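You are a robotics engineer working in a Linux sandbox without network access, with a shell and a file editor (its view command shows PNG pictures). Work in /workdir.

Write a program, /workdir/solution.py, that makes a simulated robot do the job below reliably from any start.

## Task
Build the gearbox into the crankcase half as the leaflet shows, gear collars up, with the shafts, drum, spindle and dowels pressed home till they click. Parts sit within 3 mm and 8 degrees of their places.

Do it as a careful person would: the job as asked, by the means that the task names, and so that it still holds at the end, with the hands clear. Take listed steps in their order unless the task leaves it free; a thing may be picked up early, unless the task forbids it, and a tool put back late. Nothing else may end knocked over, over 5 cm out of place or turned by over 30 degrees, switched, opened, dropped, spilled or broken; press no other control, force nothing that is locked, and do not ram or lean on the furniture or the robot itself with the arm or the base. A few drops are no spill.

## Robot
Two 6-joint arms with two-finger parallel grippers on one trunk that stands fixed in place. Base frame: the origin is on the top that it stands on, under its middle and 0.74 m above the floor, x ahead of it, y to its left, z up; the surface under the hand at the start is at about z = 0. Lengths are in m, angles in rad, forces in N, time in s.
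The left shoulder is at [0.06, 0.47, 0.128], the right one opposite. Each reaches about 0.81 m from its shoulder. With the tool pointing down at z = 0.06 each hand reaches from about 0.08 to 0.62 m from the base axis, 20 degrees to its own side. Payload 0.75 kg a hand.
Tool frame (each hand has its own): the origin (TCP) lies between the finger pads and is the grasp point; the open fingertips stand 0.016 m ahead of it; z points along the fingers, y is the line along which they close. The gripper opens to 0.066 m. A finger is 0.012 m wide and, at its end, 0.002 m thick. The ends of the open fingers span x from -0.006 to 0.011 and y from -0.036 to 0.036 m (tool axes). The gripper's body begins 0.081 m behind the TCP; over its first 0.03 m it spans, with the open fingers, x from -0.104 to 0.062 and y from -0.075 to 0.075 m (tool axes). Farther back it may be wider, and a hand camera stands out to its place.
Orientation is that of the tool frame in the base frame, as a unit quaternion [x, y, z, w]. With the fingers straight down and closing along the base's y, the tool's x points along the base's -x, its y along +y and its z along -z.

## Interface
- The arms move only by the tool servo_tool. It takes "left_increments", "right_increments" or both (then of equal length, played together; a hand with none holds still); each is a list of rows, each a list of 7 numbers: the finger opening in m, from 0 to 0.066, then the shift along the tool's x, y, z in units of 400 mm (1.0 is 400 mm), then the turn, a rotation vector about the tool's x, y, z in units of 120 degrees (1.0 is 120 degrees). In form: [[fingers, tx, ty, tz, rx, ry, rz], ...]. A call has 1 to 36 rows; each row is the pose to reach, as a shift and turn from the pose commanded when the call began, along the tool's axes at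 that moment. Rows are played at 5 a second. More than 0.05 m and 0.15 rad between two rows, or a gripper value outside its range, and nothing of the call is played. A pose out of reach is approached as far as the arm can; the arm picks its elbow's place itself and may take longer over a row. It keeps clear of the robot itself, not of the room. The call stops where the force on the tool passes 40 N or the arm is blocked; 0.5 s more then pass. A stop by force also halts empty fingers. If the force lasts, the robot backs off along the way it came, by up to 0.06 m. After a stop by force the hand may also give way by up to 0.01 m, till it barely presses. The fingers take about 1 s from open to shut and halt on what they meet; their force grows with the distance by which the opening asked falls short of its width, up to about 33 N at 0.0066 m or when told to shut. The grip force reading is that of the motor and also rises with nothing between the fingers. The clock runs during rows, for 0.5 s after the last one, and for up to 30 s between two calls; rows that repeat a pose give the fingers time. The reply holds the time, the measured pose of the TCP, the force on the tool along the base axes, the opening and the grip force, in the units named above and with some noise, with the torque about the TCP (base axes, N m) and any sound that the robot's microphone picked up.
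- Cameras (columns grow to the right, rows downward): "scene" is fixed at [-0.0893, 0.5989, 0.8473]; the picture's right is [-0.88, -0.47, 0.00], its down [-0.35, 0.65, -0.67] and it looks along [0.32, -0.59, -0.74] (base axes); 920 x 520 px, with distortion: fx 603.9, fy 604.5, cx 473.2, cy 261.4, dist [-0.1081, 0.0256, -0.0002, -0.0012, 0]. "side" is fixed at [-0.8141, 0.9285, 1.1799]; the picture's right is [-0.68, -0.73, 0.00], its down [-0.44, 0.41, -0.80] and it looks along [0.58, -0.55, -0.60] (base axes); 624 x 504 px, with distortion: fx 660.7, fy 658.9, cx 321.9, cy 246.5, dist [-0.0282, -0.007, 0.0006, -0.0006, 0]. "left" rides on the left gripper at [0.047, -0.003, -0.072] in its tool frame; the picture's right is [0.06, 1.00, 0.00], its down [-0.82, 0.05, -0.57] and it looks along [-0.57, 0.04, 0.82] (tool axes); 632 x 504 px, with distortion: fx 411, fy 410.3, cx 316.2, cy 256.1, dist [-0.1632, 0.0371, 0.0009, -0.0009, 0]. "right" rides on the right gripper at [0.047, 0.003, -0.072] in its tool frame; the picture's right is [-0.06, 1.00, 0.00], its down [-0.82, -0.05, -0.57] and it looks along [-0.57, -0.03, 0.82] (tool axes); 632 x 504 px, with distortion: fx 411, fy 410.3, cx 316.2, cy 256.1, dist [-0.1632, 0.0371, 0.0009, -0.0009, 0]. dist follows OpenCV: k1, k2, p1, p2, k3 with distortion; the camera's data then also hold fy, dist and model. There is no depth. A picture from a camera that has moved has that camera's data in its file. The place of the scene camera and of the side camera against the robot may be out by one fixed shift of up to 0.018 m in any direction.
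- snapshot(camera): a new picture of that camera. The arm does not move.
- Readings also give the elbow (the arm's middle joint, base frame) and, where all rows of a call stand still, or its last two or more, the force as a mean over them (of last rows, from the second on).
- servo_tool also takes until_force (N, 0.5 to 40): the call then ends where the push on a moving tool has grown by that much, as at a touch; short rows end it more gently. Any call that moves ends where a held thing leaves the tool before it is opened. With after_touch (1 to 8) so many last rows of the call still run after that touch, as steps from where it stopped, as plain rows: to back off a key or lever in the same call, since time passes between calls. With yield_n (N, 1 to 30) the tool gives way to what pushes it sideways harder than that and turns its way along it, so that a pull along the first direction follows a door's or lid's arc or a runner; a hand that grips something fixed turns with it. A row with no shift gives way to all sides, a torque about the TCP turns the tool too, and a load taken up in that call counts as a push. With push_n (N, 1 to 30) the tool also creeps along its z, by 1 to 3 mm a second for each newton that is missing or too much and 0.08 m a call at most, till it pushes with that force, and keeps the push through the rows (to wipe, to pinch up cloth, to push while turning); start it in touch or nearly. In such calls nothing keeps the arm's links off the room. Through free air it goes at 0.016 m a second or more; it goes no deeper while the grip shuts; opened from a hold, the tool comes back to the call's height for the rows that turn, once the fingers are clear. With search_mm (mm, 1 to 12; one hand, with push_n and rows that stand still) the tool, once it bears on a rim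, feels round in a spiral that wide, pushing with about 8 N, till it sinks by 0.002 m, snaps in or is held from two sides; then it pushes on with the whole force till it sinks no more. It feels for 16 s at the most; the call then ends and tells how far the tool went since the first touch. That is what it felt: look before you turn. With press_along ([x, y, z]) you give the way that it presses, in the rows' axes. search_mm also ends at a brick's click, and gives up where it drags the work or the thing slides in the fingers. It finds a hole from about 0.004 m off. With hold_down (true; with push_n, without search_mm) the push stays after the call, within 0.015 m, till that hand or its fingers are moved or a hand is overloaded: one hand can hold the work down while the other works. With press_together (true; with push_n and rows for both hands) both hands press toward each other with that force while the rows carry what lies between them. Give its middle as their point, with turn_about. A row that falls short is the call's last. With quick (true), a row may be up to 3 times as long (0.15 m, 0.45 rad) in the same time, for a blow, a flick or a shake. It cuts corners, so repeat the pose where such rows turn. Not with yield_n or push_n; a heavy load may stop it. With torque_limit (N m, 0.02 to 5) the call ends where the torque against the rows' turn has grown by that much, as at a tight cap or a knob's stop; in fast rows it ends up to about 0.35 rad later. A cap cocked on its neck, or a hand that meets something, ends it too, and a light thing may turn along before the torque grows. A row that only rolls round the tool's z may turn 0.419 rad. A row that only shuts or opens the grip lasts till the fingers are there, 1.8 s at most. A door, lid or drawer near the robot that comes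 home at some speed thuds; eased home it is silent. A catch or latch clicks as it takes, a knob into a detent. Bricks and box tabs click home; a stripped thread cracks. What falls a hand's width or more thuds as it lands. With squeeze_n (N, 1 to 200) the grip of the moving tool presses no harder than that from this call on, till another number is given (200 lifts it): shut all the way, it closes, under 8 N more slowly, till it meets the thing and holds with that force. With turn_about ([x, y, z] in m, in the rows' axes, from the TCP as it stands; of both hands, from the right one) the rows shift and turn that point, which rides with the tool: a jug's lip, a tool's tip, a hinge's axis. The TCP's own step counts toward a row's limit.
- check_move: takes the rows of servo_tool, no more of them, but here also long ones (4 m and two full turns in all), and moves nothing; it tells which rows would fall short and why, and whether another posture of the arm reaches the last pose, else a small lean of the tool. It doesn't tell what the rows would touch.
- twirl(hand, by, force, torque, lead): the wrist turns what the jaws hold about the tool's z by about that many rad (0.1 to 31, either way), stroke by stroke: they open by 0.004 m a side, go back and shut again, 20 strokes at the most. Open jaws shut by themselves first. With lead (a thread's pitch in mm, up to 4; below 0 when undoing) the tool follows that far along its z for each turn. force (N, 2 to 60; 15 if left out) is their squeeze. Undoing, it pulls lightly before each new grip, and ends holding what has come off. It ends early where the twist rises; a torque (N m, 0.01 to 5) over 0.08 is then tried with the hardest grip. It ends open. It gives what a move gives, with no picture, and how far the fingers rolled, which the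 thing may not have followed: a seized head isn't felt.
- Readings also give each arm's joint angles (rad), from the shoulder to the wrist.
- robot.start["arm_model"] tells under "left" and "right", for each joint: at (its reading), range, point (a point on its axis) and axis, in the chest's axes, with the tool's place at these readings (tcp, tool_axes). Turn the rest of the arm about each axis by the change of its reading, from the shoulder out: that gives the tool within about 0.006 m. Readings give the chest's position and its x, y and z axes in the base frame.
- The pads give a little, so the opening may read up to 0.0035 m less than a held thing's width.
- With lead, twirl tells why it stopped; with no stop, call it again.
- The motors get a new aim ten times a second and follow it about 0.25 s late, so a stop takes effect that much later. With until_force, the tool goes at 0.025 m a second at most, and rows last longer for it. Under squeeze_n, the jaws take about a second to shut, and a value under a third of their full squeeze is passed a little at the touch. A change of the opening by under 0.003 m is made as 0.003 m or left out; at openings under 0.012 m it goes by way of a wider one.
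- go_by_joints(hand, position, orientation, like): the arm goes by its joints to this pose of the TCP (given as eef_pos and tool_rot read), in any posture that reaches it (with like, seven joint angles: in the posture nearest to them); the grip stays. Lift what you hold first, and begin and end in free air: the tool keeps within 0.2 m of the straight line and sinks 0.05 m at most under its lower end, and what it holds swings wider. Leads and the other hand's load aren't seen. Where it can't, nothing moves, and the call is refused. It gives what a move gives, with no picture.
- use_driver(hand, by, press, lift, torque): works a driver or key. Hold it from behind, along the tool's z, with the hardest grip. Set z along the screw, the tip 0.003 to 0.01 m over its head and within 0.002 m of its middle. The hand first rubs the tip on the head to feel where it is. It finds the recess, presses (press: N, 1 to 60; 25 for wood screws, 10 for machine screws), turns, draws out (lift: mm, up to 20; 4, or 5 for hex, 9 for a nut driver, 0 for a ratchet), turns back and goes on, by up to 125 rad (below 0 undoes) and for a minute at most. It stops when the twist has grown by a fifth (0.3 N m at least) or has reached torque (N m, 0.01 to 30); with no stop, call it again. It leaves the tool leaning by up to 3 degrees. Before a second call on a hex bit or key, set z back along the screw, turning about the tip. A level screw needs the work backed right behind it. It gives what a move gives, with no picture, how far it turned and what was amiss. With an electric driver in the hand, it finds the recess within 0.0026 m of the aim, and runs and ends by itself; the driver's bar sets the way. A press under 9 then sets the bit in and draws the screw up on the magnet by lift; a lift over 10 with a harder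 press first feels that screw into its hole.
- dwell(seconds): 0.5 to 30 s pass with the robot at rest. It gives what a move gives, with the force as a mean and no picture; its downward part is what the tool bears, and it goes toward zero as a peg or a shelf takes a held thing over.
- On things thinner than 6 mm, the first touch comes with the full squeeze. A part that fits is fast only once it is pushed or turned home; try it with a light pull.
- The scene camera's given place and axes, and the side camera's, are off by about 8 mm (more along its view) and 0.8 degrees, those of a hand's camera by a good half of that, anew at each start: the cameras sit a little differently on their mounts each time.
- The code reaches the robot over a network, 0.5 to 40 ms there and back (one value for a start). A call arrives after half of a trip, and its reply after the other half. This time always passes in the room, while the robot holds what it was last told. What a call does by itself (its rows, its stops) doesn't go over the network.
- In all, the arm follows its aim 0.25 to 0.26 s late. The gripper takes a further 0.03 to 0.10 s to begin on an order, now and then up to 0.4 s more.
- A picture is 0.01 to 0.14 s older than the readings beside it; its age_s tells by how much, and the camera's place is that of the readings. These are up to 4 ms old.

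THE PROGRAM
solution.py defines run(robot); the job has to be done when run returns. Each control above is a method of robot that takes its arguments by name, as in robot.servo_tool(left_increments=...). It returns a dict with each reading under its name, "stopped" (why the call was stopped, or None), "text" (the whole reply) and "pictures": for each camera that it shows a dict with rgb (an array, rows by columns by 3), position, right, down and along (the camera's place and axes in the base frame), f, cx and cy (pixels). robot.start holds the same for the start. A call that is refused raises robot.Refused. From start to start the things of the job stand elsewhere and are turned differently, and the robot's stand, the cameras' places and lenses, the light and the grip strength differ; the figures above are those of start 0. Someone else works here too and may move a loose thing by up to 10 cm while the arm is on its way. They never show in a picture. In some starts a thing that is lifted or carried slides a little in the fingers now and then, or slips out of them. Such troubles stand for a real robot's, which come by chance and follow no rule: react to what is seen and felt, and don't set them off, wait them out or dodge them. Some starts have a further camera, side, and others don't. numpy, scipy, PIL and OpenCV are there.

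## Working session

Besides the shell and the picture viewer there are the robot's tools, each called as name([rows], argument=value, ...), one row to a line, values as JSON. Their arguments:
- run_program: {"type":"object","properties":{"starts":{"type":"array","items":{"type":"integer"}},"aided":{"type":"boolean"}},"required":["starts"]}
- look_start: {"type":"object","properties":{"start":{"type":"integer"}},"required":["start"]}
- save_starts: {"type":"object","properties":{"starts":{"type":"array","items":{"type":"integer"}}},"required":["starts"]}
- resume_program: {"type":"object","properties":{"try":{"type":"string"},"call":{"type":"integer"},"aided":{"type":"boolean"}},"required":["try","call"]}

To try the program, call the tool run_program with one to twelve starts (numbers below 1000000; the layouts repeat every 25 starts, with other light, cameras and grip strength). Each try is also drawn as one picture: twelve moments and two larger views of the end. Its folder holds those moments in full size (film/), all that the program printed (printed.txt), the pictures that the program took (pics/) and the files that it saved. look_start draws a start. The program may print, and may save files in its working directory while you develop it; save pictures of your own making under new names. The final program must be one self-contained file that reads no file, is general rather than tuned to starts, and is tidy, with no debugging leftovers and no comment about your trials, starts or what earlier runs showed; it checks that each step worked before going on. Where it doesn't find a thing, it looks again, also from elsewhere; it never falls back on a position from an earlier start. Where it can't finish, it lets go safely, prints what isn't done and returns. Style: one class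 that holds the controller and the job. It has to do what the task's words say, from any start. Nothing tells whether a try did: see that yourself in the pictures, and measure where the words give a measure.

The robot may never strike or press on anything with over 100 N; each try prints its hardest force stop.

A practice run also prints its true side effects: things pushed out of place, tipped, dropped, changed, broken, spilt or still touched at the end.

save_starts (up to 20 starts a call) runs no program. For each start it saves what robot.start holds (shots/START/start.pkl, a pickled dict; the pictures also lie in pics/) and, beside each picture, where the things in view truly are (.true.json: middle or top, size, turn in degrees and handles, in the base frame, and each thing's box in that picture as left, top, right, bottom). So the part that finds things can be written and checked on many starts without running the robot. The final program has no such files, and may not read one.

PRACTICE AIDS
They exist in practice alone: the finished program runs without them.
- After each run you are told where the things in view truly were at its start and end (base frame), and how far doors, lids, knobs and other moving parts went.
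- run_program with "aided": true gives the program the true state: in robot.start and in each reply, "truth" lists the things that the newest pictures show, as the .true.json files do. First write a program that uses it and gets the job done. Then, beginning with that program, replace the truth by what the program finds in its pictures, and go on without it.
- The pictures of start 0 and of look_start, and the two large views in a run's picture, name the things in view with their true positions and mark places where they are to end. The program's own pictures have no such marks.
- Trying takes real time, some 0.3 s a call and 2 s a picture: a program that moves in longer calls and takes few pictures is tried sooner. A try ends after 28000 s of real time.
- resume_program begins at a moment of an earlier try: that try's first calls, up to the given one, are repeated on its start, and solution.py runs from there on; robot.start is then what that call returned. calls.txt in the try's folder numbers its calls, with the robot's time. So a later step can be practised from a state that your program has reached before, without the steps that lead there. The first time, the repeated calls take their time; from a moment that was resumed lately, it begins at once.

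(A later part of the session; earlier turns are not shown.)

run_program(starts=[314,294,295,296,297,298])

```text
start 314: the program ran to its end; ended at 1807 s after 955 calls; force stops 1, the hardest at 40 N; side effects: none; picture: runs/068_start314/film.png
truly, at the start (base frame, m): largest countershaft gear middle [0.173, -0.137, 0.008], turned 23.0 degrees; large countershaft gear middle [0.206, -0.254, 0.008], turned -52.0 degrees; small countershaft gear middle [0.253, -0.43, 0.008], turned 46.0 degrees; smallest countershaft gear middle [0.473, -0.129, 0.007], turned -60.0 degrees; small mainshaft gear middle [0.187, -0.057, 0.008], turned 46.0 degrees; medium mainshaft gear middle [0.344, 0.229, 0.008], turned -173.0 degrees; large mainshaft gear middle [0.352, 0.15, 0.007], turned -140.0 degrees; kick pinion middle [0.163, 0.195, 0.005], turned -3.0 degrees; shift fork middle [0.197, 0.021, 0.008], turned -140.0 degrees; shift fork middle [0.057, 0.159, 0.008], turned 62.0 degrees; thrust washer middle [0.472, -0.276, 0.025], turned -103.0 degrees; thrust washer middle [0.459, -0.331, 0.025], turned -103.0 degrees; oil strainer middle [0.412, -0.328, 0.033], turned -103.0 degrees; mainshaft middle [0.466, 0.32, 0.051], turned -102.0 degrees; countershaft middle [0.456, 0.271, 0.051], turned -102.0 degrees; shift drum middle [0.245, 0.299, 0.015], turned -146.0 degrees
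truly, at the end (base frame, m): largest countershaft gear middle [0.325, -0.09, 0.048], turned -45.0 degrees; large countershaft gear middle [0.325, -0.09, 0.064], turned 108.0 degrees; small countershaft gear middle [0.325, -0.09, 0.08], turned -47.0 degrees; smallest countershaft gear middle [0.325, -0.09, 0.095], turned -30.0 degrees; small mainshaft gear middle [0.325, -0.05, 0.064], turned -143.0 degrees; medium mainshaft gear middle [0.325, -0.05, 0.08], turned 5.0 degrees; large mainshaft gear middle [0.325, -0.05, 0.095], turned 169.0 degrees; kick pinion middle [0.301, -0.127, 0.05], turned -54.0 degrees; shift fork middle [0.344, -0.06, 0.09], turned 151.0 degrees; shift fork middle [0.344, -0.08, 0.074], turned -151.0 degrees; thrust washer middle [0.325, -0.05, 0.102], turned 11.0 degrees; thrust washer middle [0.325, -0.09, 0.102], turned 2.0 degrees; oil strainer middle [0.282, -0.028, 0.044], turned 90.0 degrees; mainshaft middle [0.325, -0.05, 0.073], turned 122.0 degrees; countershaft middle [0.325, -0.09, 0.073], turned 142.0 degrees; shift drum middle [0.388, -0.07, 0.068], turned 60.0 degrees
Looking for the medium mainshaft gear again.
The gearbox is built.

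start 294: the program ran to its end; ended at 1388 s after 734 calls; force stops 0; side effects: none; picture: runs/068_start294/film.png
truly, at the start (base frame, m): largest countershaft gear middle [0.478, -0.385, 0.008], turned -115.0 degrees; large countershaft gear middle [0.206, -0.296, 0.008], turned -32.0 degrees; small countershaft gear middle [0.255, -0.436, 0.008], turned 147.0 degrees; smallest countershaft gear middle [0.509, -0.073, 0.007], turned 165.0 degrees; small mainshaft gear middle [0.156, 0.084, 0.008], turned 60.0 degrees; medium mainshaft gear middle [0.532, 0.121, 0.008], turned -145.0 degrees; large mainshaft gear middle [0.58, 0.3, 0.007], turned 6.0 degrees; kick pinion middle [0.107, 0.136, 0.005], turned -75.0 degrees; shift fork middle [0.21, 0.242, 0.008], turned -173.0 degrees; shift fork middle [0.355, 0.219, 0.008], turned -34.0 degrees; thrust washer middle [0.409, -0.211, 0.025], turned -97.0 degrees; thrust washer middle [0.403, -0.266, 0.025], turned -97.0 degrees; oil strainer middle [0.356, -0.269, 0.033], turned -97.0 degrees; mainshaft middle [0.48, 0.347, 0.051], turned -81.0 degrees; countershaft middle [0.488, 0.297, 0.051], turned -81.0 degrees; shift drum middle [0.378, 0.327, 0.015], turned 9.0 degrees
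truly, at the end (base frame, m): largest countershaft gear middle [0.375, -0.04, 0.048], turned 53.0 degrees; large countershaft gear middle [0.375, -0.04, 0.064], turned 179.0 degrees; small countershaft gear middle [0.375, -0.04, 0.08], turned 84.0 degrees; smallest countershaft gear middle [0.375, -0.04, 0.095], turned 156.0 degrees; small mainshaft gear middle [0.375, 0.0, 0.064], turned 141.0 degrees; medium mainshaft gear middle [0.375, 0.0, 0.08], turned -178.0 degrees; large mainshaft gear middle [0.375, 0.0, 0.095], turned -46.0 degrees; kick pinion middle [0.351, -0.078, 0.05], turned -157.0 degrees; shift fork middle [0.394, -0.011, 0.09], turned 151.0 degrees; shift fork middle [0.394, -0.03, 0.074], turned -150.0 degrees; thrust washer middle [0.375, 0.0, 0.102], turned -30.0 degrees; thrust washer middle [0.375, -0.04, 0.102], turned 155.0 degrees; oil strainer middle [0.332, 0.022, 0.044], turned 90.0 degrees; mainshaft middle [0.375, 0.0, 0.073], turned 147.0 degrees; countershaft middle [0.375, -0.04, 0.073], turned 153.0 degrees; shift drum middle [0.438, -0.02, 0.068], turned 59.0 degrees
Looking for the smallest countershaft gear again.
The gearbox is built.

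start 295: the program ran to its end; ended at 1867 s after 974 calls; force stops 0; side effects: none; picture: runs/068_start295/film.png
truly, at the start (base frame, m): largest countershaft gear middle [0.156, -0.114, 0.008], turned -149.0 degrees; large countershaft gear middle [0.319, -0.349, 0.008], turned -127.0 degrees; small countershaft gear middle [0.237, -0.441, 0.008], turned 114.0 degrees; smallest countershaft gear middle [0.585, -0.304, 0.007], turned 36.0 degrees; small mainshaft gear middle [0.488, -0.062, 0.008], turned 8.0 degrees; medium mainshaft gear middle [0.199, 0.164, 0.008], turned 98.0 degrees; large mainshaft gear middle [0.312, 0.149, 0.007], turned 85.0 degrees; kick pinion middle [0.141, 0.301, 0.005], turned -11.0 degrees; shift fork middle [0.248, 0.246, 0.008], turned 76.0 degrees; shift fork middle [0.178, 0.014, 0.008], turned -116.0 degrees; thrust washer middle [0.476, -0.26, 0.025], turned -94.0 degrees; thrust washer middle [0.472, -0.315, 0.025], turned -94.0 degrees; oil strainer middle [0.425, -0.32, 0.033], turned -94.0 degrees; mainshaft middle [0.427, 0.299, 0.051], turned -90.0 degrees; countershaft middle [0.427, 0.249, 0.051], turned -90.0 degrees; shift drum middle [0.485, 0.115, 0.015], turned -140.0 degrees
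truly, at the end (base frame, m): largest countershaft gear middle [0.325, -0.09, 0.048], turned 130.0 degrees; large countershaft gear middle [0.325, -0.09, 0.064], turned 102.0 degrees; small countershaft gear middle [0.325, -0.09, 0.08], turned 43.0 degrees; smallest countershaft gear middle [0.325, -0.09, 0.095], turned 75.0 degrees; small mainshaft gear middle [0.325, -0.05, 0.064], turned -93.0 degrees; medium mainshaft gear middle [0.325, -0.05, 0.08], turned -154.0 degrees; large mainshaft gear middle [0.325, -0.05, 0.095], turned 175.0 degrees; kick pinion middle [0.302, -0.127, 0.05], turned -77.0 degrees; shift fork middle [0.344, -0.06, 0.09], turned 150.0 degrees; shift fork middle [0.344, -0.079, 0.074], turned -151.0 degrees; thrust washer middle [0.325, -0.05, 0.102], turned 19.0 degrees; thrust washer middle [0.325, -0.09, 0.102], turned -1.0 degrees; oil strainer middle [0.282, -0.027, 0.044], turned -89.0 degrees; mainshaft middle [0.325, -0.05, 0.073], turned 121.0 degrees; countershaft middle [0.325, -0.09, 0.073], turned 151.0 degrees; shift drum middle [0.388, -0.07, 0.068], turned -40.0 degrees
Looking for the case dowel again.
The gearbox is built.

start 296: the program ran to its end; ended at 2209 s after 1189 calls; force stops 0; side effects: none; picture: runs/068_start296/film.png
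truly, at the start (base frame, m): largest countershaft gear middle [0.244, -0.329, 0.008], turned -107.0 degrees; large countershaft gear middle [0.14, -0.162, 0.008], turned 28.0 degrees; small countershaft gear middle [0.351, -0.323, 0.008], turned 15.0 degrees; smallest countershaft gear middle [0.207, -0.043, 0.007], turned -8.0 degrees; small mainshaft gear middle [0.281, -0.049, 0.008], turned -1.0 degrees; medium mainshaft gear middle [0.426, 0.194, 0.008], turned 165.0 degrees; large mainshaft gear middle [0.575, 0.35, 0.007], turned -134.0 degrees; kick pinion middle [0.413, 0.254, 0.005], turned 146.0 degrees; shift fork middle [0.108, 0.1, 0.008], turned -5.0 degrees; shift fork middle [0.182, 0.057, 0.008], turned 101.0 degrees; thrust washer middle [0.495, -0.22, 0.025], turned -102.0 degrees; thrust washer middle [0.483, -0.274, 0.025], turned -102.0 degrees; oil strainer middle [0.437, -0.273, 0.033], turned -102.0 degrees; mainshaft middle [0.485, 0.345, 0.051], turned -90.0 degrees; countershaft middle [0.485, 0.295, 0.051], turned -90.0 degrees; shift drum middle [0.314, 0.284, 0.015], turned -28.0 degrees
truly, at the end (base frame, m): largest countershaft gear middle [0.375, -0.04, 0.048], turned 146.0 degrees; large countershaft gear middle [0.375, -0.04, 0.064], turned -63.0 degrees; small countershaft gear middle [0.375, -0.04, 0.08], turned -161.0 degrees; smallest countershaft gear middle [0.375, -0.04, 0.095], turned -79.0 degrees; small mainshaft gear middle [0.375, 0.0, 0.064], turned -49.0 degrees; medium mainshaft gear middle [0.375, 0.0, 0.08], turned 85.0 degrees; large mainshaft gear middle [0.375, 0.0, 0.095], turned 160.0 degrees; kick pinion middle [0.351, -0.078, 0.05], turned 76.0 degrees; shift fork middle [0.394, -0.03, 0.074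], turned -151.0 degrees; shift fork middle [0.394, -0.01, 0.09], turned 150.0 degrees; thrust washer middle [0.375, 0.0, 0.102], turned -38.0 degrees; thrust washer middle [0.375, -0.04, 0.102], turned -10.0 degrees; oil strainer middle [0.332, 0.022, 0.044], turned -90.0 degrees; mainshaft middle [0.375, 0.0, 0.073], turned 155.0 degrees; countershaft middle [0.375, -0.04, 0.073], turned 155.0 degrees; shift drum middle [0.438, -0.02, 0.068], turned 49.0 degrees
The small countershaft gear has slipped from the fingers.
Looking for the small countershaft gear again.
The gearbox is built.

start 297: the program ran to its end; ended at 1857 s after 937 calls; force stops 0; side effects: none; picture: runs/068_start297/film.png
truly, at the start (base frame, m): largest countershaft gear middle [0.095, -0.117, 0.008], turned -146.0 degrees; large countershaft gear middle [0.647, -0.28, 0.008], turned 64.0 degrees; small countershaft gear middle [0.253, -0.381, 0.008], turned -118.0 degrees; smallest countershaft gear middle [0.188, -0.029, 0.007], turned -158.0 degrees; small mainshaft gear middle [0.096, 0.047, 0.008], turned 45.0 degrees; medium mainshaft gear middle [0.227, 0.241, 0.008], turned -9.0 degrees; large mainshaft gear middle [0.104, 0.23, 0.007], turned -166.0 degrees; kick pinion middle [0.46, 0.118, 0.005], turned 2.0 degrees; shift fork middle [0.57, 0.276, 0.008], turned -41.0 degrees; shift fork middle [0.184, 0.118, 0.008], turned -169.0 degrees; thrust washer middle [0.442, -0.263, 0.025], turned -99.0 degrees; thrust washer middle [0.433, -0.318, 0.025], turned -99.0 degrees; oil strainer middle [0.387, -0.319, 0.033], turned -99.0 degrees; mainshaft middle [0.404, 0.339, 0.051], turned -95.0 degrees; countershaft middle [0.4, 0.289, 0.051], turned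 -95.0 degrees; shift drum middle [0.423, -0.078, 0.023], turned -49.0 degrees
truly, at the end (base frame, m): largest countershaft gear middle [0.325, -0.04, 0.048], turned 146.0 degrees; large countershaft gear middle [0.325, -0.04, 0.064], turned 92.0 degrees; small countershaft gear middle [0.325, -0.04, 0.08], turned 130.0 degrees; smallest countershaft gear middle [0.325, -0.04, 0.095], turned 132.0 degrees; small mainshaft gear middle [0.325, 0.0, 0.064], turned 126.0 degrees; medium mainshaft gear middle [0.325, 0.0, 0.08], turned 114.0 degrees; large mainshaft gear middle [0.325, 0.0, 0.095], turned -46.0 degrees; kick pinion middle [0.302, -0.077, 0.05], turned 54.0 degrees; shift fork middle [0.344, -0.03, 0.074], turned -150.0 degrees; shift fork middle [0.344, -0.01, 0.09], turned 150.0 degrees; thrust washer middle [0.325, -0.04, 0.102], turned -22.0 degrees; thrust washer middle [0.325, 0.0, 0.102], turned -140.0 degrees; oil strainer middle [0.282, 0.022, 0.044], turned 90.0 degrees; mainshaft middle [0.325, 0.0, 0.073], turned 82.0 degrees; countershaft middle [0.325, -0.04, 0.073], turned 101.0 degrees; shift drum middle [0.388, -0.02, 0.068], turned -40.0 degrees
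The gearbox is built.

start 298: the program ran to its end; ended at 2051 s after 1072 calls; force stops 0; side effects: none; picture: runs/068_start298/film.png
truly, at the start (base frame, m): largest countershaft gear middle [0.599, -0.301, 0.008], turned -49.0 degrees; large countershaft gear middle [0.384, -0.286, 0.008], turned -179.0 degrees; small countershaft gear middle [0.226, -0.14, 0.008], turned 119.0 degrees; smallest countershaft gear middle [0.137, -0.132, 0.007], turned 47.0 degrees; small mainshaft gear middle [0.28, 0.188, 0.008], turned 88.0 degrees; medium mainshaft gear middle [0.175, 0.236, 0.008], turned 161.0 degrees; large mainshaft gear middle [0.307, 0.35, 0.007], turned 59.0 degrees; kick pinion middle [0.193, 0.305, 0.005], turned 134.0 degrees; shift fork middle [0.224, -0.056, 0.008], turned 76.0 degrees; shift fork middle [0.561, 0.366, 0.008], turned 2.0 degrees; thrust washer middle [0.502, -0.212, 0.025], turned -84.0 degrees; thrust washer middle [0.507, -0.268, 0.025], turned -84.0 degrees; oil strainer middle [0.462, -0.28, 0.033], turned -84.0 degrees; mainshaft middle [0.467, 0.358, 0.051], turned -111.0 degrees; countershaft middle [0.449, 0.312, 0.051], turned -111.0 degrees; shift drum middle [0.541, 0.18, 0.015], turned -46.0 degrees
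truly, at the end (base frame, m): largest countershaft gear middle [0.375, -0.04, 0.048], turned 11.0 degrees; large countershaft gear middle [0.375, -0.04, 0.064], turned -68.0 degrees; small countershaft gear middle [0.375, -0.04, 0.08], turned 29.0 degrees; smallest countershaft gear middle [0.375, -0.04, 0.095], turned -23.0 degrees; small mainshaft gear middle [0.375, 0.0, 0.064], turned -155.0 degrees; medium mainshaft gear middle [0.375, 0.0, 0.08], turned -57.0 degrees; large mainshaft gear middle [0.375, 0.0, 0.095], turned -141.0 degrees; kick pinion middle [0.352, -0.078, 0.05], turned 44.0 degrees; shift fork middle [0.394, -0.011, 0.09], turned 151.0 degrees; shift fork middle [0.394, -0.03, 0.074], turned -150.0 degrees; thrust washer middle [0.375, 0.0, 0.102], turned -39.0 degrees; thrust washer middle [0.375, -0.04, 0.102], turned -21.0 degrees; oil strainer middle [0.332, 0.022, 0.044], turned -91.0 degrees; mainshaft middle [0.375, 0.0, 0.073], turned 103.0 degrees; countershaft middle [0.375, -0.04, 0.073], turned 152.0 degrees; shift drum middle [0.438, -0.02, 0.068], turned -57.0 degrees
The largest countershaft gear has slipped from the fingers.
Looking for the largest countershaft gear again.
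The smallest countershaft gear has slipped from the fingers.
Looking for the smallest countershaft gear again.
Looking for the kick pinion again.
The gearbox is built.
```

```bash
cd /workdir; python tmp/ends.py 068; cat tmp/ends.py
```

```text
import sys, glob, cv2, numpy as np
tiles = []
for d in sorted(glob.glob(f"runs/{sys.argv[1]}_start*")):
    im = cv2.imread(sorted(glob.glob(d + "/film/*.png"))[-1])
    red = (im[..., 2].astype(int) - im[..., 1] > 55) & (im[..., 2] > 1.9 * im[..., 1].astype(int))
    n, lab, st, cen = cv2.connectedComponentsWithStats(cv2.dilate(red.astype(np.uint8), np.ones((15, 15))))
    k = 1 + st[1:, 4].argmax()
    x, y = st[k, 0] + st[k, 2] // 2, st[k, 1] + st[k, 3] // 2
    crop = cv2.resize(cv2.getRectSubPix(im, (170, 170), (float(x), float(y - 12))), None, fx=3, fy=3, interpolation=cv2.INTER_CUBIC)
    crop = np.uint8(255 * (crop / 255) ** 0.7)
    cv2.putText(crop, d.split("_")[-1], (5, 20), 0, 0.7, (0, 255, 255), 2)
    tiles.append(crop)
while len(tiles) % 3:
    tiles.append(0 * tiles[0])
cv2.imwrite("tmp/m.png", np.vstack([np.hstack(tiles[i:i + 3]) for i in range(0, len(tiles), 3)]))
```

View /workdir/tmp/m.png

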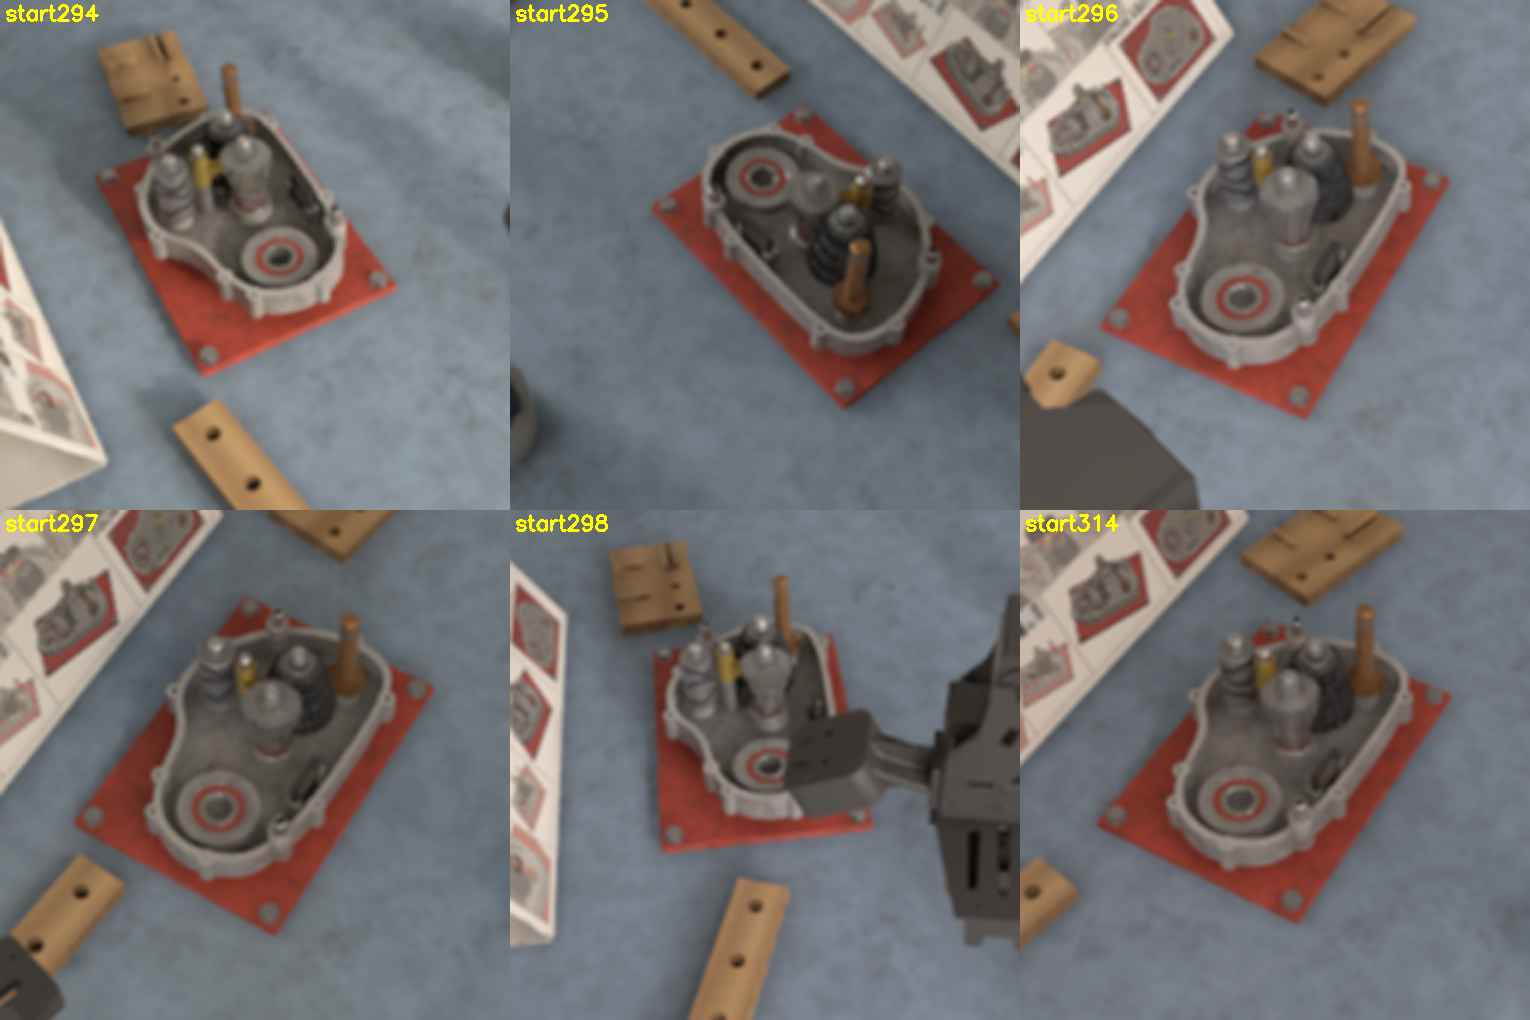

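run_program(starts=[299,300,301,302])

```text
start 299: the program ran to its end; ended at 2432 s after 1013 calls; force stops 0; side effects: none; picture: runs/069_start299/film.png
truly, at the start (base frame, m): largest countershaft gear middle [0.256, -0.227, 0.008], turned 123.0 degrees; large countershaft gear middle [0.085, -0.291, 0.008], turned 156.0 degrees; small countershaft gear middle [0.552, -0.314, 0.008], turned -93.0 degrees; smallest countershaft gear middle [0.365, -0.376, 0.007], turned -20.0 degrees; small mainshaft gear middle [0.25, 0.208, 0.008], turned -116.0 degrees; medium mainshaft gear middle [0.082, 0.302, 0.008], turned -10.0 degrees; large mainshaft gear middle [0.168, 0.049, 0.007], turned 83.0 degrees; kick pinion middle [0.215, 0.305, 0.005], turned -70.0 degrees; shift fork middle [0.46, 0.142, 0.008], turned 79.0 degrees; shift fork middle [0.174, 0.17, 0.008], turned 86.0 degrees; thrust washer middle [0.453, -0.221, 0.025], turned -88.0 degrees; thrust washer middle [0.455, -0.277, 0.025], turned -88.0 degrees; oil strainer middle [0.409, -0.287, 0.033], turned -88.0 degrees; mainshaft middle [0.386, 0.367, 0.051], turned -92.0 degrees; countershaft middle [0.384, 0.317, 0.051], turned -92.0 degrees; shift drum middle [0.072, 0.175, 0.015], turned -153.0 degrees
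truly, at the end (base frame, m): largest countershaft gear middle [0.325, -0.04, 0.048], turned -75.0 degrees; large countershaft gear middle [0.325, -0.04, 0.064], turned -4.0 degrees; small countershaft gear middle [0.325, -0.04, 0.08], turned -23.0 degrees; smallest countershaft gear middle [0.325, -0.04, 0.095], turned 172.0 degrees; small mainshaft gear middle [0.325, 0.0, 0.064], turned 14.0 degrees; medium mainshaft gear middle [0.325, 0.0, 0.08], turned 132.0 degrees; large mainshaft gear middle [0.325, 0.0, 0.095], turned 164.0 degrees; kick pinion middle [0.215, 0.305, 0.005], turned -70.0 degrees; shift fork middle [0.344, -0.029, 0.074], turned -151.0 degrees; shift fork middle [0.344, -0.011, 0.09], turned 152.0 degrees; thrust washer middle [0.325, 0.0, 0.102], turned -31.0 degrees; thrust washer middle [0.325, -0.04, 0.102], turned 10.0 degrees; oil strainer middle [0.409, -0.287, 0.033], turned -88.0 degrees; mainshaft middle [0.325, 0.0, 0.073], turned 80.0 degrees; countershaft middle [0.325, -0.04, 0.073], turned 89.0 degrees; shift drum middle [0.004, 0.124, 0.015], turned 132.0 degrees
Looking for the shift drum again.
Looking for the shift drum again.
Not built in: shift drum, kick pinion, oil strainer, case dowel, case dowel

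start 300: the program ran to its end; ended at 1973 s after 1003 calls; force stops 0; side effects: none; picture: runs/069_start300/film.png
truly, at the start (base frame, m): largest countershaft gear middle [0.065, -0.274, 0.008], turned -161.0 degrees; large countershaft gear middle [0.313, -0.366, 0.008], turned 164.0 degrees; small countershaft gear middle [0.149, -0.138, 0.008], turned 111.0 degrees; smallest countershaft gear middle [0.452, -0.411, 0.007], turned 64.0 degrees; small mainshaft gear middle [0.173, 0.156, 0.008], turned -2.0 degrees; medium mainshaft gear middle [0.285, 0.321, 0.008], turned -166.0 degrees; large mainshaft gear middle [0.105, 0.243, 0.007], turned -82.0 degrees; kick pinion middle [0.291, 0.155, 0.005], turned -154.0 degrees; shift fork middle [0.528, 0.308, 0.008], turned -20.0 degrees; shift fork middle [0.17, -0.042, 0.008], turned -30.0 degrees; thrust washer middle [0.446, -0.265, 0.025], turned -87.0 degrees; thrust washer middle [0.449, -0.321, 0.025], turned -87.0 degrees; oil strainer middle [0.403, -0.331, 0.033], turned -87.0 degrees; mainshaft middle [0.476, 0.184, 0.051], turned -88.0 degrees; countershaft middle [0.478, 0.134, 0.051], turned -88.0 degrees; shift drum middle [0.235, 0.048, 0.021], turned -179.0 degrees
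truly, at the end (base frame, m): largest countershaft gear middle [0.325, -0.09, 0.048], turned 33.0 degrees; large countershaft gear middle [0.325, -0.09, 0.064], turned 46.0 degrees; small countershaft gear middle [0.325, -0.09, 0.08], turned 30.0 degrees; smallest countershaft gear middle [0.325, -0.09, 0.095], turned -137.0 degrees; small mainshaft gear middle [0.325, -0.05, 0.064], turned 87.0 degrees; medium mainshaft gear middle [0.325, -0.05, 0.08], turned 10.0 degrees; large mainshaft gear middle [0.325, -0.05, 0.095], turned 49.0 degrees; kick pinion middle [0.301, -0.128, 0.05], turned -169.0 degrees; shift fork middle [0.344, -0.06, 0.09], turned 151.0 degrees; shift fork middle [0.344, -0.08, 0.074], turned -151.0 degrees; thrust washer middle [0.325, -0.09, 0.102], turned -12.0 degrees; thrust washer middle [0.325, -0.05, 0.102], turned 160.0 degrees; oil strainer middle [0.282, -0.028, 0.044], turned -90.0 degrees; mainshaft middle [0.325, -0.05, 0.073], turned -141.0 degrees; countershaft middle [0.325, -0.09, 0.073], turned -148.0 degrees; shift drum middle [0.388, -0.07, 0.068], turned -19.0 degrees
Looking for the largest countershaft gear again.
The gearbox is built.

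start 301: the program ran to its end; ended at 1811 s after 994 calls; force stops 0; side effects: none; picture: runs/069_start301/film.png
truly, at the start (base frame, m): largest countershaft gear middle [0.289, -0.195, 0.008], turned -159.0 degrees; large countershaft gear middle [0.288, -0.274, 0.008], turned -180.0 degrees; small countershaft gear middle [0.216, -0.373, 0.008], turned -179.0 degrees; smallest countershaft gear middle [0.132, -0.124, 0.007], turned -30.0 degrees; small mainshaft gear middle [0.188, 0.139, 0.008], turned -82.0 degrees; medium mainshaft gear middle [0.094, 0.166, 0.008], turned 177.0 degrees; large mainshaft gear middle [0.527, -0.025, 0.007], turned -93.0 degrees; kick pinion middle [0.225, 0.257, 0.005], turned 15.0 degrees; shift fork middle [0.19, 0.057, 0.008], turned 11.0 degrees; shift fork middle [0.369, 0.254, 0.008], turned 111.0 degrees; thrust washer middle [0.456, -0.271, 0.025], turned -98.0 degrees; thrust washer middle [0.448, -0.327, 0.025], turned -98.0 degrees; oil strainer middle [0.401, -0.328, 0.033], turned -98.0 degrees; mainshaft middle [0.448, 0.37, 0.051], turned -89.0 degrees; countershaft middle [0.448, 0.32, 0.051], turned -89.0 degrees; shift drum middle [0.624, 0.348, 0.015], turned 101.0 degrees
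truly, at the end (base frame, m): largest countershaft gear middle [0.375, -0.04, 0.048], turned -8.0 degrees; large countershaft gear middle [0.375, -0.04, 0.064], turned -11.0 degrees; small countershaft gear middle [0.375, -0.04, 0.08], turned 71.0 degrees; smallest countershaft gear middle [0.375, -0.04, 0.095], turned -111.0 degrees; small mainshaft gear middle [0.375, 0.0, 0.064], turned -2.0 degrees; medium mainshaft gear middle [0.375, 0.0, 0.08], turned -102.0 degrees; large mainshaft gear middle [0.375, 0.0, 0.095], turned -62.0 degrees; kick pinion middle [0.351, -0.078, 0.05], turned -68.0 degrees; shift fork middle [0.394, -0.01, 0.09], turned 150.0 degrees; shift fork middle [0.394, -0.03, 0.074], turned -150.0 degrees; thrust washer middle [0.375, -0.04, 0.102], turned -29.0 degrees; thrust washer middle [0.375, 0.0, 0.102], turned -18.0 degrees; oil strainer middle [0.332, 0.022, 0.044], turned 91.0 degrees; mainshaft middle [0.375, 0.0, 0.073], turned 128.0 degrees; countershaft middle [0.375, -0.04, 0.073], turned 151.0 degrees; shift drum middle [0.438, -0.02, 0.068], turned 60.0 degrees
The gearbox is built.

start 302: the program ran to its end; ended at 1612 s after 855 calls; force stops 0; side effects: none; picture: runs/069_start302/film.png
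truly, at the start (base frame, m): largest countershaft gear middle [0.177, -0.093, 0.008], turned 113.0 degrees; large countershaft gear middle [0.22, -0.19, 0.008], turned -56.0 degrees; small countershaft gear middle [0.213, -0.34, 0.008], turned -80.0 degrees; smallest countershaft gear middle [0.512, -0.389, 0.007], turned 168.0 degrees; small mainshaft gear middle [0.273, -0.112, 0.008], turned 51.0 degrees; medium mainshaft gear middle [0.276, 0.243, 0.008], turned -151.0 degrees; large mainshaft gear middle [0.229, 0.085, 0.007], turned 102.0 degrees; kick pinion middle [0.587, 0.268, 0.005], turned -76.0 degrees; shift fork middle [0.118, 0.295, 0.008], turned -55.0 degrees; shift fork middle [0.521, 0.005, 0.008], turned -123.0 degrees; thrust washer middle [0.408, -0.262, 0.025], turned -101.0 degrees; thrust washer middle [0.398, -0.317, 0.025], turned -101.0 degrees; oil strainer middle [0.351, -0.317, 0.033], turned -101.0 degrees; mainshaft middle [0.464, 0.343, 0.051], turned -97.0 degrees; countershaft middle [0.458, 0.293, 0.051], turned -97.0 degrees; shift drum middle [0.151, 0.088, 0.015], turned -58.0 degrees
truly, at the end (base frame, m): largest countershaft gear middle [0.375, -0.04, 0.048], turned 30.0 degrees; large countershaft gear middle [0.375, -0.04, 0.064], turned 167.0 degrees; small countershaft gear middle [0.375, -0.04, 0.08], turned 139.0 degrees; smallest countershaft gear middle [0.375, -0.04, 0.095], turned -63.0 degrees; small mainshaft gear middle [0.375, 0.0, 0.064], turned 18.0 degrees; medium mainshaft gear middle [0.375, 0.0, 0.08], turned 47.0 degrees; large mainshaft gear middle [0.375, 0.0, 0.095], turned 151.0 degrees; kick pinion middle [0.351, -0.078, 0.05], turned -158.0 degrees; shift fork middle [0.394, -0.01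, 0.09], turned 151.0 degrees; shift fork middle [0.394, -0.029, 0.074], turned -152.0 degrees; thrust washer middle [0.375, -0.04, 0.102], turned 148.0 degrees; thrust washer middle [0.375, 0.0, 0.102], turned 159.0 degrees; oil strainer middle [0.332, 0.022, 0.044], turned 91.0 degrees; mainshaft middle [0.375, 0.0, 0.073], turned 130.0 degrees; countershaft middle [0.375, -0.04, 0.073], turned 151.0 degrees; shift drum middle [0.438, -0.02, 0.068], turned -45.0 degrees
The large countershaft gear has slipped from the fingers.
Looking for the large countershaft gear again.
The gearbox is built.
```

```bash
cd /workdir; for d in runs/06[89]_*; do echo $d clicks $(grep -ci click $d/calls.txt) thuds $(grep -ci thud $d/calls.txt); done; ls runs/068_start298; tail -3 runs/068_start298/calls.txt | cut -c1-300
```

```text
runs/068_start294 clicks 0 thuds 0
runs/068_start295 clicks 0 thuds 0
runs/068_start296 clicks 0 thuds 0
runs/068_start297 clicks 0 thuds 0
runs/068_start298 clicks 0 thuds 0
runs/068_start314 clicks 0 thuds 0
runs/069_start299 clicks 0 thuds 0
runs/069_start300 clicks 0 thuds 0
runs/069_start301 clicks 0 thuds 0
runs/069_start302 clicks 0 thuds 0
calls.txt
film
film.png
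pics
printed.txt
solution.py
1070 2044.1 s servo_tool
1071 2045.0 s servo_tool
1072 2050.8 s servo_tool
```

View /workdir/runs/069_start299/film.png

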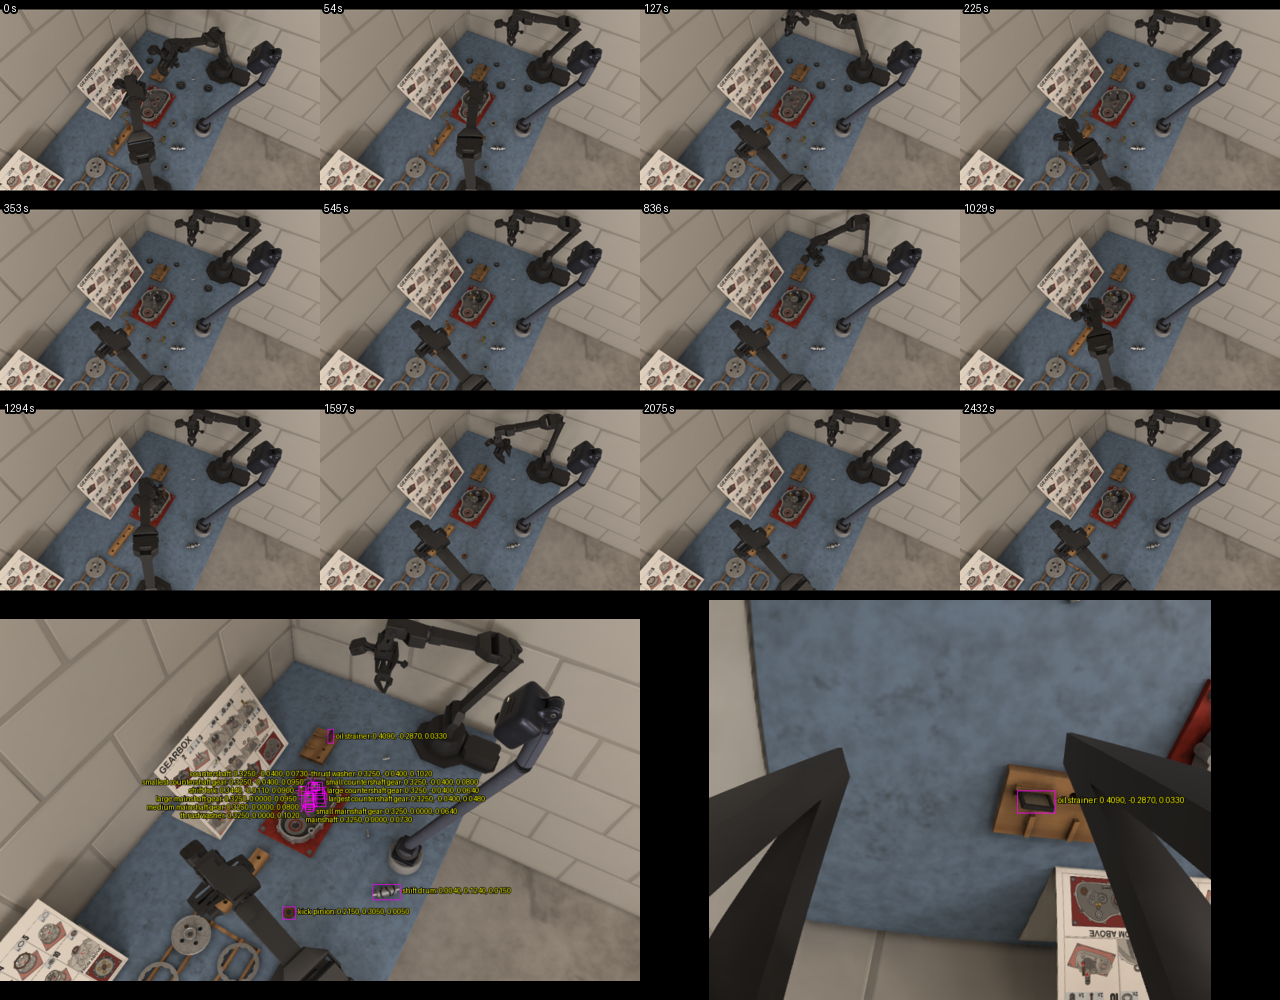

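```bash
cd /workdir; python tmp/ends.py 069; ls runs/069_start299/pics | grep png | wc -l; ls runs/069_start299/pics | grep png | sed -n 105,150p | tr '\n' ' '; echo; ls runs/068_start298/pics | grep png | tail -6; cat mont.py | head -30
```

```text
268
405_right.png 411_left.png 413_left.png 421_left.png 423_left.png 425_left.png 440_left.png 449_left.png 462_right.png 465_left.png 467_left.png 474_left.png 476_left.png 478_left.png 494_left.png 498_right.png 500_right.png 509_right.png 512_right.png 514_right.png 530_right.png 534_right.png 536_right.png 544_right.png 546_right.png 548_right.png 561_right.png 564_right.png 566_right.png 578_right.png 580_right.png 582_right.png 594_right.png 598_left.png 600_left.png 610_left.png 613_left.png 615_left.png 636_left.png 641_left.png 643_left.png 645_left.png 647_left.png 649_left.png 651_left.png 654_right.png 
961_left.png
964_left.png
967_left.png
977_left.png
980_left.png
999_right.png
import cv2, numpy as np, sys
def mont(files, cols, out, scale=1.0, crop=None, labels=True):
    ims=[]
    for f in files:
        im=cv2.imread(f) if isinstance(f,str) else f
        if im is None: im=np.zeros((100,100,3),np.uint8)
        if crop: im=im[crop[1]:crop[3],crop[0]:crop[2]]
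        im=cv2.resize(im,None,fx=scale,fy=scale,interpolation=cv2.INTER_AREA if scale<1 else cv2.INTER_CUBIC)
        if labels and isinstance(f,str): cv2.putText(im,f[-28:],(3,12),0,0.4,(0,255,255),1)
        ims.append(im)
    h=max(i.shape[0] for i in ims); w=max(i.shape[1] for i in ims)
    rows=(len(ims)+cols-1)//cols
    M=np.zeros((rows*h,cols*w,3),np.uint8)
    for k,i in enumerate(ims):
        M[(k//cols)*h:(k//cols)*h+i.shape[0],(k%cols)*w:(k%cols)*w+i.shape[1]]=i
    cv2.imwrite(out,M)
if __name__=='__main__':
    mont(sys.argv[4:],int(sys.argv[2]),sys.argv[1],float(sys.argv[3]))
```

View /workdir/tmp/m.png

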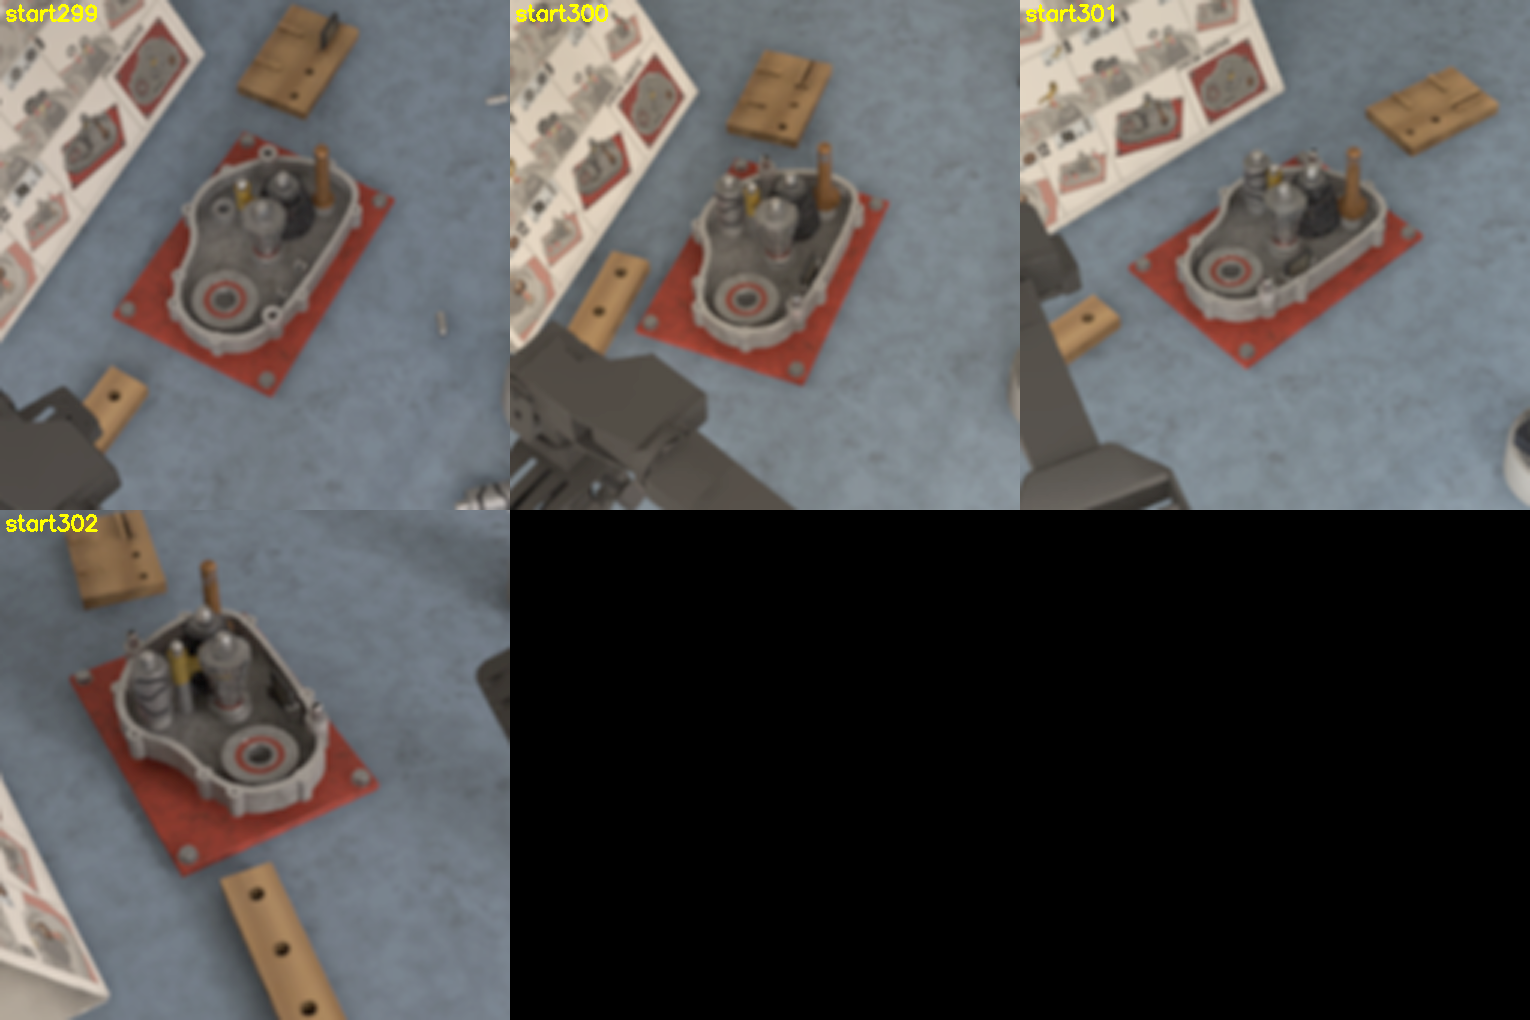

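```bash
cd /workdir; grep -n "WORK_AREA =" -B3 -A3 gearbox.py; grep -n "^ROBOT" -A6 gearbox.py; grep -n "def plan_stage" -A48 gearbox.py; awk '$1>=596 && $1<=720' runs/069_start299/calls.txt | grep -v servo_tool | tr '\n' ';'
python mont.py tmp/m.png 4 0.6 $(ls runs/069_start299/pics/*.png | awk -F/ '{split($NF,a,"_"); if (a[1]>=594 && a[1]<=660) print}' | head -16)
```

```text
554-
555-CELL = 2.0
556-GRID = np.stack(np.meshgrid(np.arange(-80, 820, CELL), np.arange(-620, 620, CELL), [0.0], indexing="ij"), -1)[:, :, 0]
557:WORK_AREA = (abs(GRID[..., 0] - 370) < 370) & (abs(GRID[..., 1]) < 540)
558-SURVEY = ((520, 0), (330, 160), (130, 110), (150, 320), (350, 350), (480, 190), (600, 340),
559-          (130, -90), (320, -190), (160, -290), (350, -390), (480, -210), (600, -350))
560-
366:ROBOT = [disc(54, 0, 65), disc(42, 0, 130), disc(28, 0, 260, -20),
367-         *(disc(radius, 0, top, *SHOULDER[hand][:2])
368-           for hand in SIDE for radius, top in ((108, 16), (72, 90), (64, 200)))]
369-RACKS = (
370-    Record(length=213, width=46, ribs=[],
371-           slots=(("mainshaft", shift(-80.5, 0, 6)), ("countershaft", shift(-30.5, 0, 6)),
372-                  ("kick spindle", shift(79.5, 0, 6)))),
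1345:    def plan_stage(self, part):
1346-        """How to take a part next: straight to its place if that is easy, else by way of the bench."""
1347-        stage, spins = part.stage, {"fork": 1, "strainer": 2}.get(part.model.kind, 36)
1348-        goal = Record(pose=self.case @ stage.seat, drops=stage.drops, spins=spins, entry=stage.entry,
1349-                      above=max(stage.entry + 8, 112), known={})
1350-        if part.pose[2, 2] < -0.7 and part.model.kind == "dowel":
1351-            return self.plan_turn_over(part, goal)
1352-        picks = self.holds(part, part.pose)
1353-        if not any(self.pick_cost(part, pick) < 22 for pick in picks):
1354-            picks = self.holds(part, part.pose, tight=True)
1355-        best, shape = self.plan(part, picks, goal), part.model
1356-        if self.in_case(shape, part.pose) or part.pose[2, 2] > 0.7 and shape.kind not in ("gear", "fork"):
1357-            return best
1358-        relays = [(15, righted(shape, part.pose))]
1359-        if part.pose[2, 2] < 0.7 and shape.kind not in PRESSED:
1360-            relays.append((35, [settled(shape, levelled(shape, part.pose), 0 * self.ground)] * 2))
1361-        for bearable, (rest, after) in relays:
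1362-            if best.cost > bearable:
1363-                relay = self.plan_relay(part, picks, goal, rest, after)
1364-                best = relay if relay.cost + 8 < best.cost else best
1365-        return best
1366-
1367-    def lifted(self, hand, joints, height):
1368-        """Joint angles with the tool raised to a height: straight up if the arm can, else swung up by one joint."""
1369-        pose, hinge = self.true_tool(hand, joints), 2 if joints[2] > 1.3 else 1
1370-        above = self.joints_for(hand, within_reach(hand, shift(z=height - pose[2, 3]) @ pose))
1371-        if joint_margin(above) > 0 and abs(above - joints).max() < 0.8:
1372-            return above
1373-        for _ in range(3):
1374-            pose, points, axes = arm_chain(hand, joints + self.offsets[hand])
1375-            lever = max(150.0, np.cross(pose[:3, 3] - points[hinge], axes[hinge])[2])
1376-            joints = joints - np.eye(6)[hinge] * max(0.0, height - pose[2, 3]) / lever
1377-        return joints
1378-
1379-    def route(self, hand, goal, extra_height):
1380-        """Joint angles up from where the hand is, across at the lowest safe height, and down to the goal."""
1381-        start, points, routes = self.tool(hand), hand_skin(self.width(hand))[::2], []
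1382-        if self.held is not None and self.held.hand == hand:
1383-            points = np.r_[points, carry(inverse(self.held.grip), self.held.model.skin)]
1384-        lowest = max(start[2, 3], goal[2, 3]) + extra_height
1385-        for height in np.arange(lowest, max(345, lowest + 1), 20):
1386-            up, down = [self.joints(hand)], [self.joints_for(hand, goal)]
1387-            for path, end in ((up, start), (down, goal)):
1388-                for z in np.arange(height, end[2, 3] + 0.5, -20)[::-1]:
1389-                    path.append(self.lifted(hand, path[-1], z))
1390-            count = int(abs((down[-1] - up[-1]) * [40, 25, 20, 8, 12, 8]).max()) + 2
1391-            across = [self.lifted(hand, joints, height) for joints in np.linspace(up[-1], down[-1], count)]
1392-            room = min(self.gaps(carry(self.true_tool(hand, joints), points)).min() for joints in across)
1393-            routes.append((min(room, 14), -height, up[1:] + across[1:-1] + down[::-1]))
596 1133.2 s snapshot;599 1144.1 s snapshot;602 1154.6 s snapshot;605 1165.2 s snapshot;609 1177.4 s snapshot;612 1188.1 s snapshot;616 1200.2 s snapshot;620 1213.3 s snapshot;622 1219.4 s snapshot;624 1224.0 s snapshot;629 1240.8 s snapshot;633 1255.6 s snapshot;635 1261.5 s snapshot;637 1269.8 s snapshot;640 1280.1 s snapshot;642 1282.8 s snapshot;644 1288.2 s snapshot;646 1294.4 s snapshot;649 1303.9 s snapshot;652 1311.2 s snapshot;654 1317.5 s snapshot;657 1328.1 s snapshot;660 1335.3 s snapshot;663 1344.5 s snapshot;666 1354.0 s snapshot;669 1366.2 s snapshot;671 1370.8 s snapshot;674 1384.3 s snapshot;677 1395.0 s snapshot;680 1404.7 s snapshot;683 1418.3 s snapshot;685 1420.9 s snapshot;687 1424.0 s snapshot;691 1438.6 s snapshot;694 1452.0 s snapshot;696 1456.8 s snapshot;699 1466.9 s snapshot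;701 1469.7 s snapshot;704 1480.4 s snapshot;707 1488.2 s snapshot;709 1490.8 s snapshot;711 1495.5 s snapshot;714 1504.2 s snapshot;716 1507.2 s snapshot;719 1516.7 s snapshot;
```

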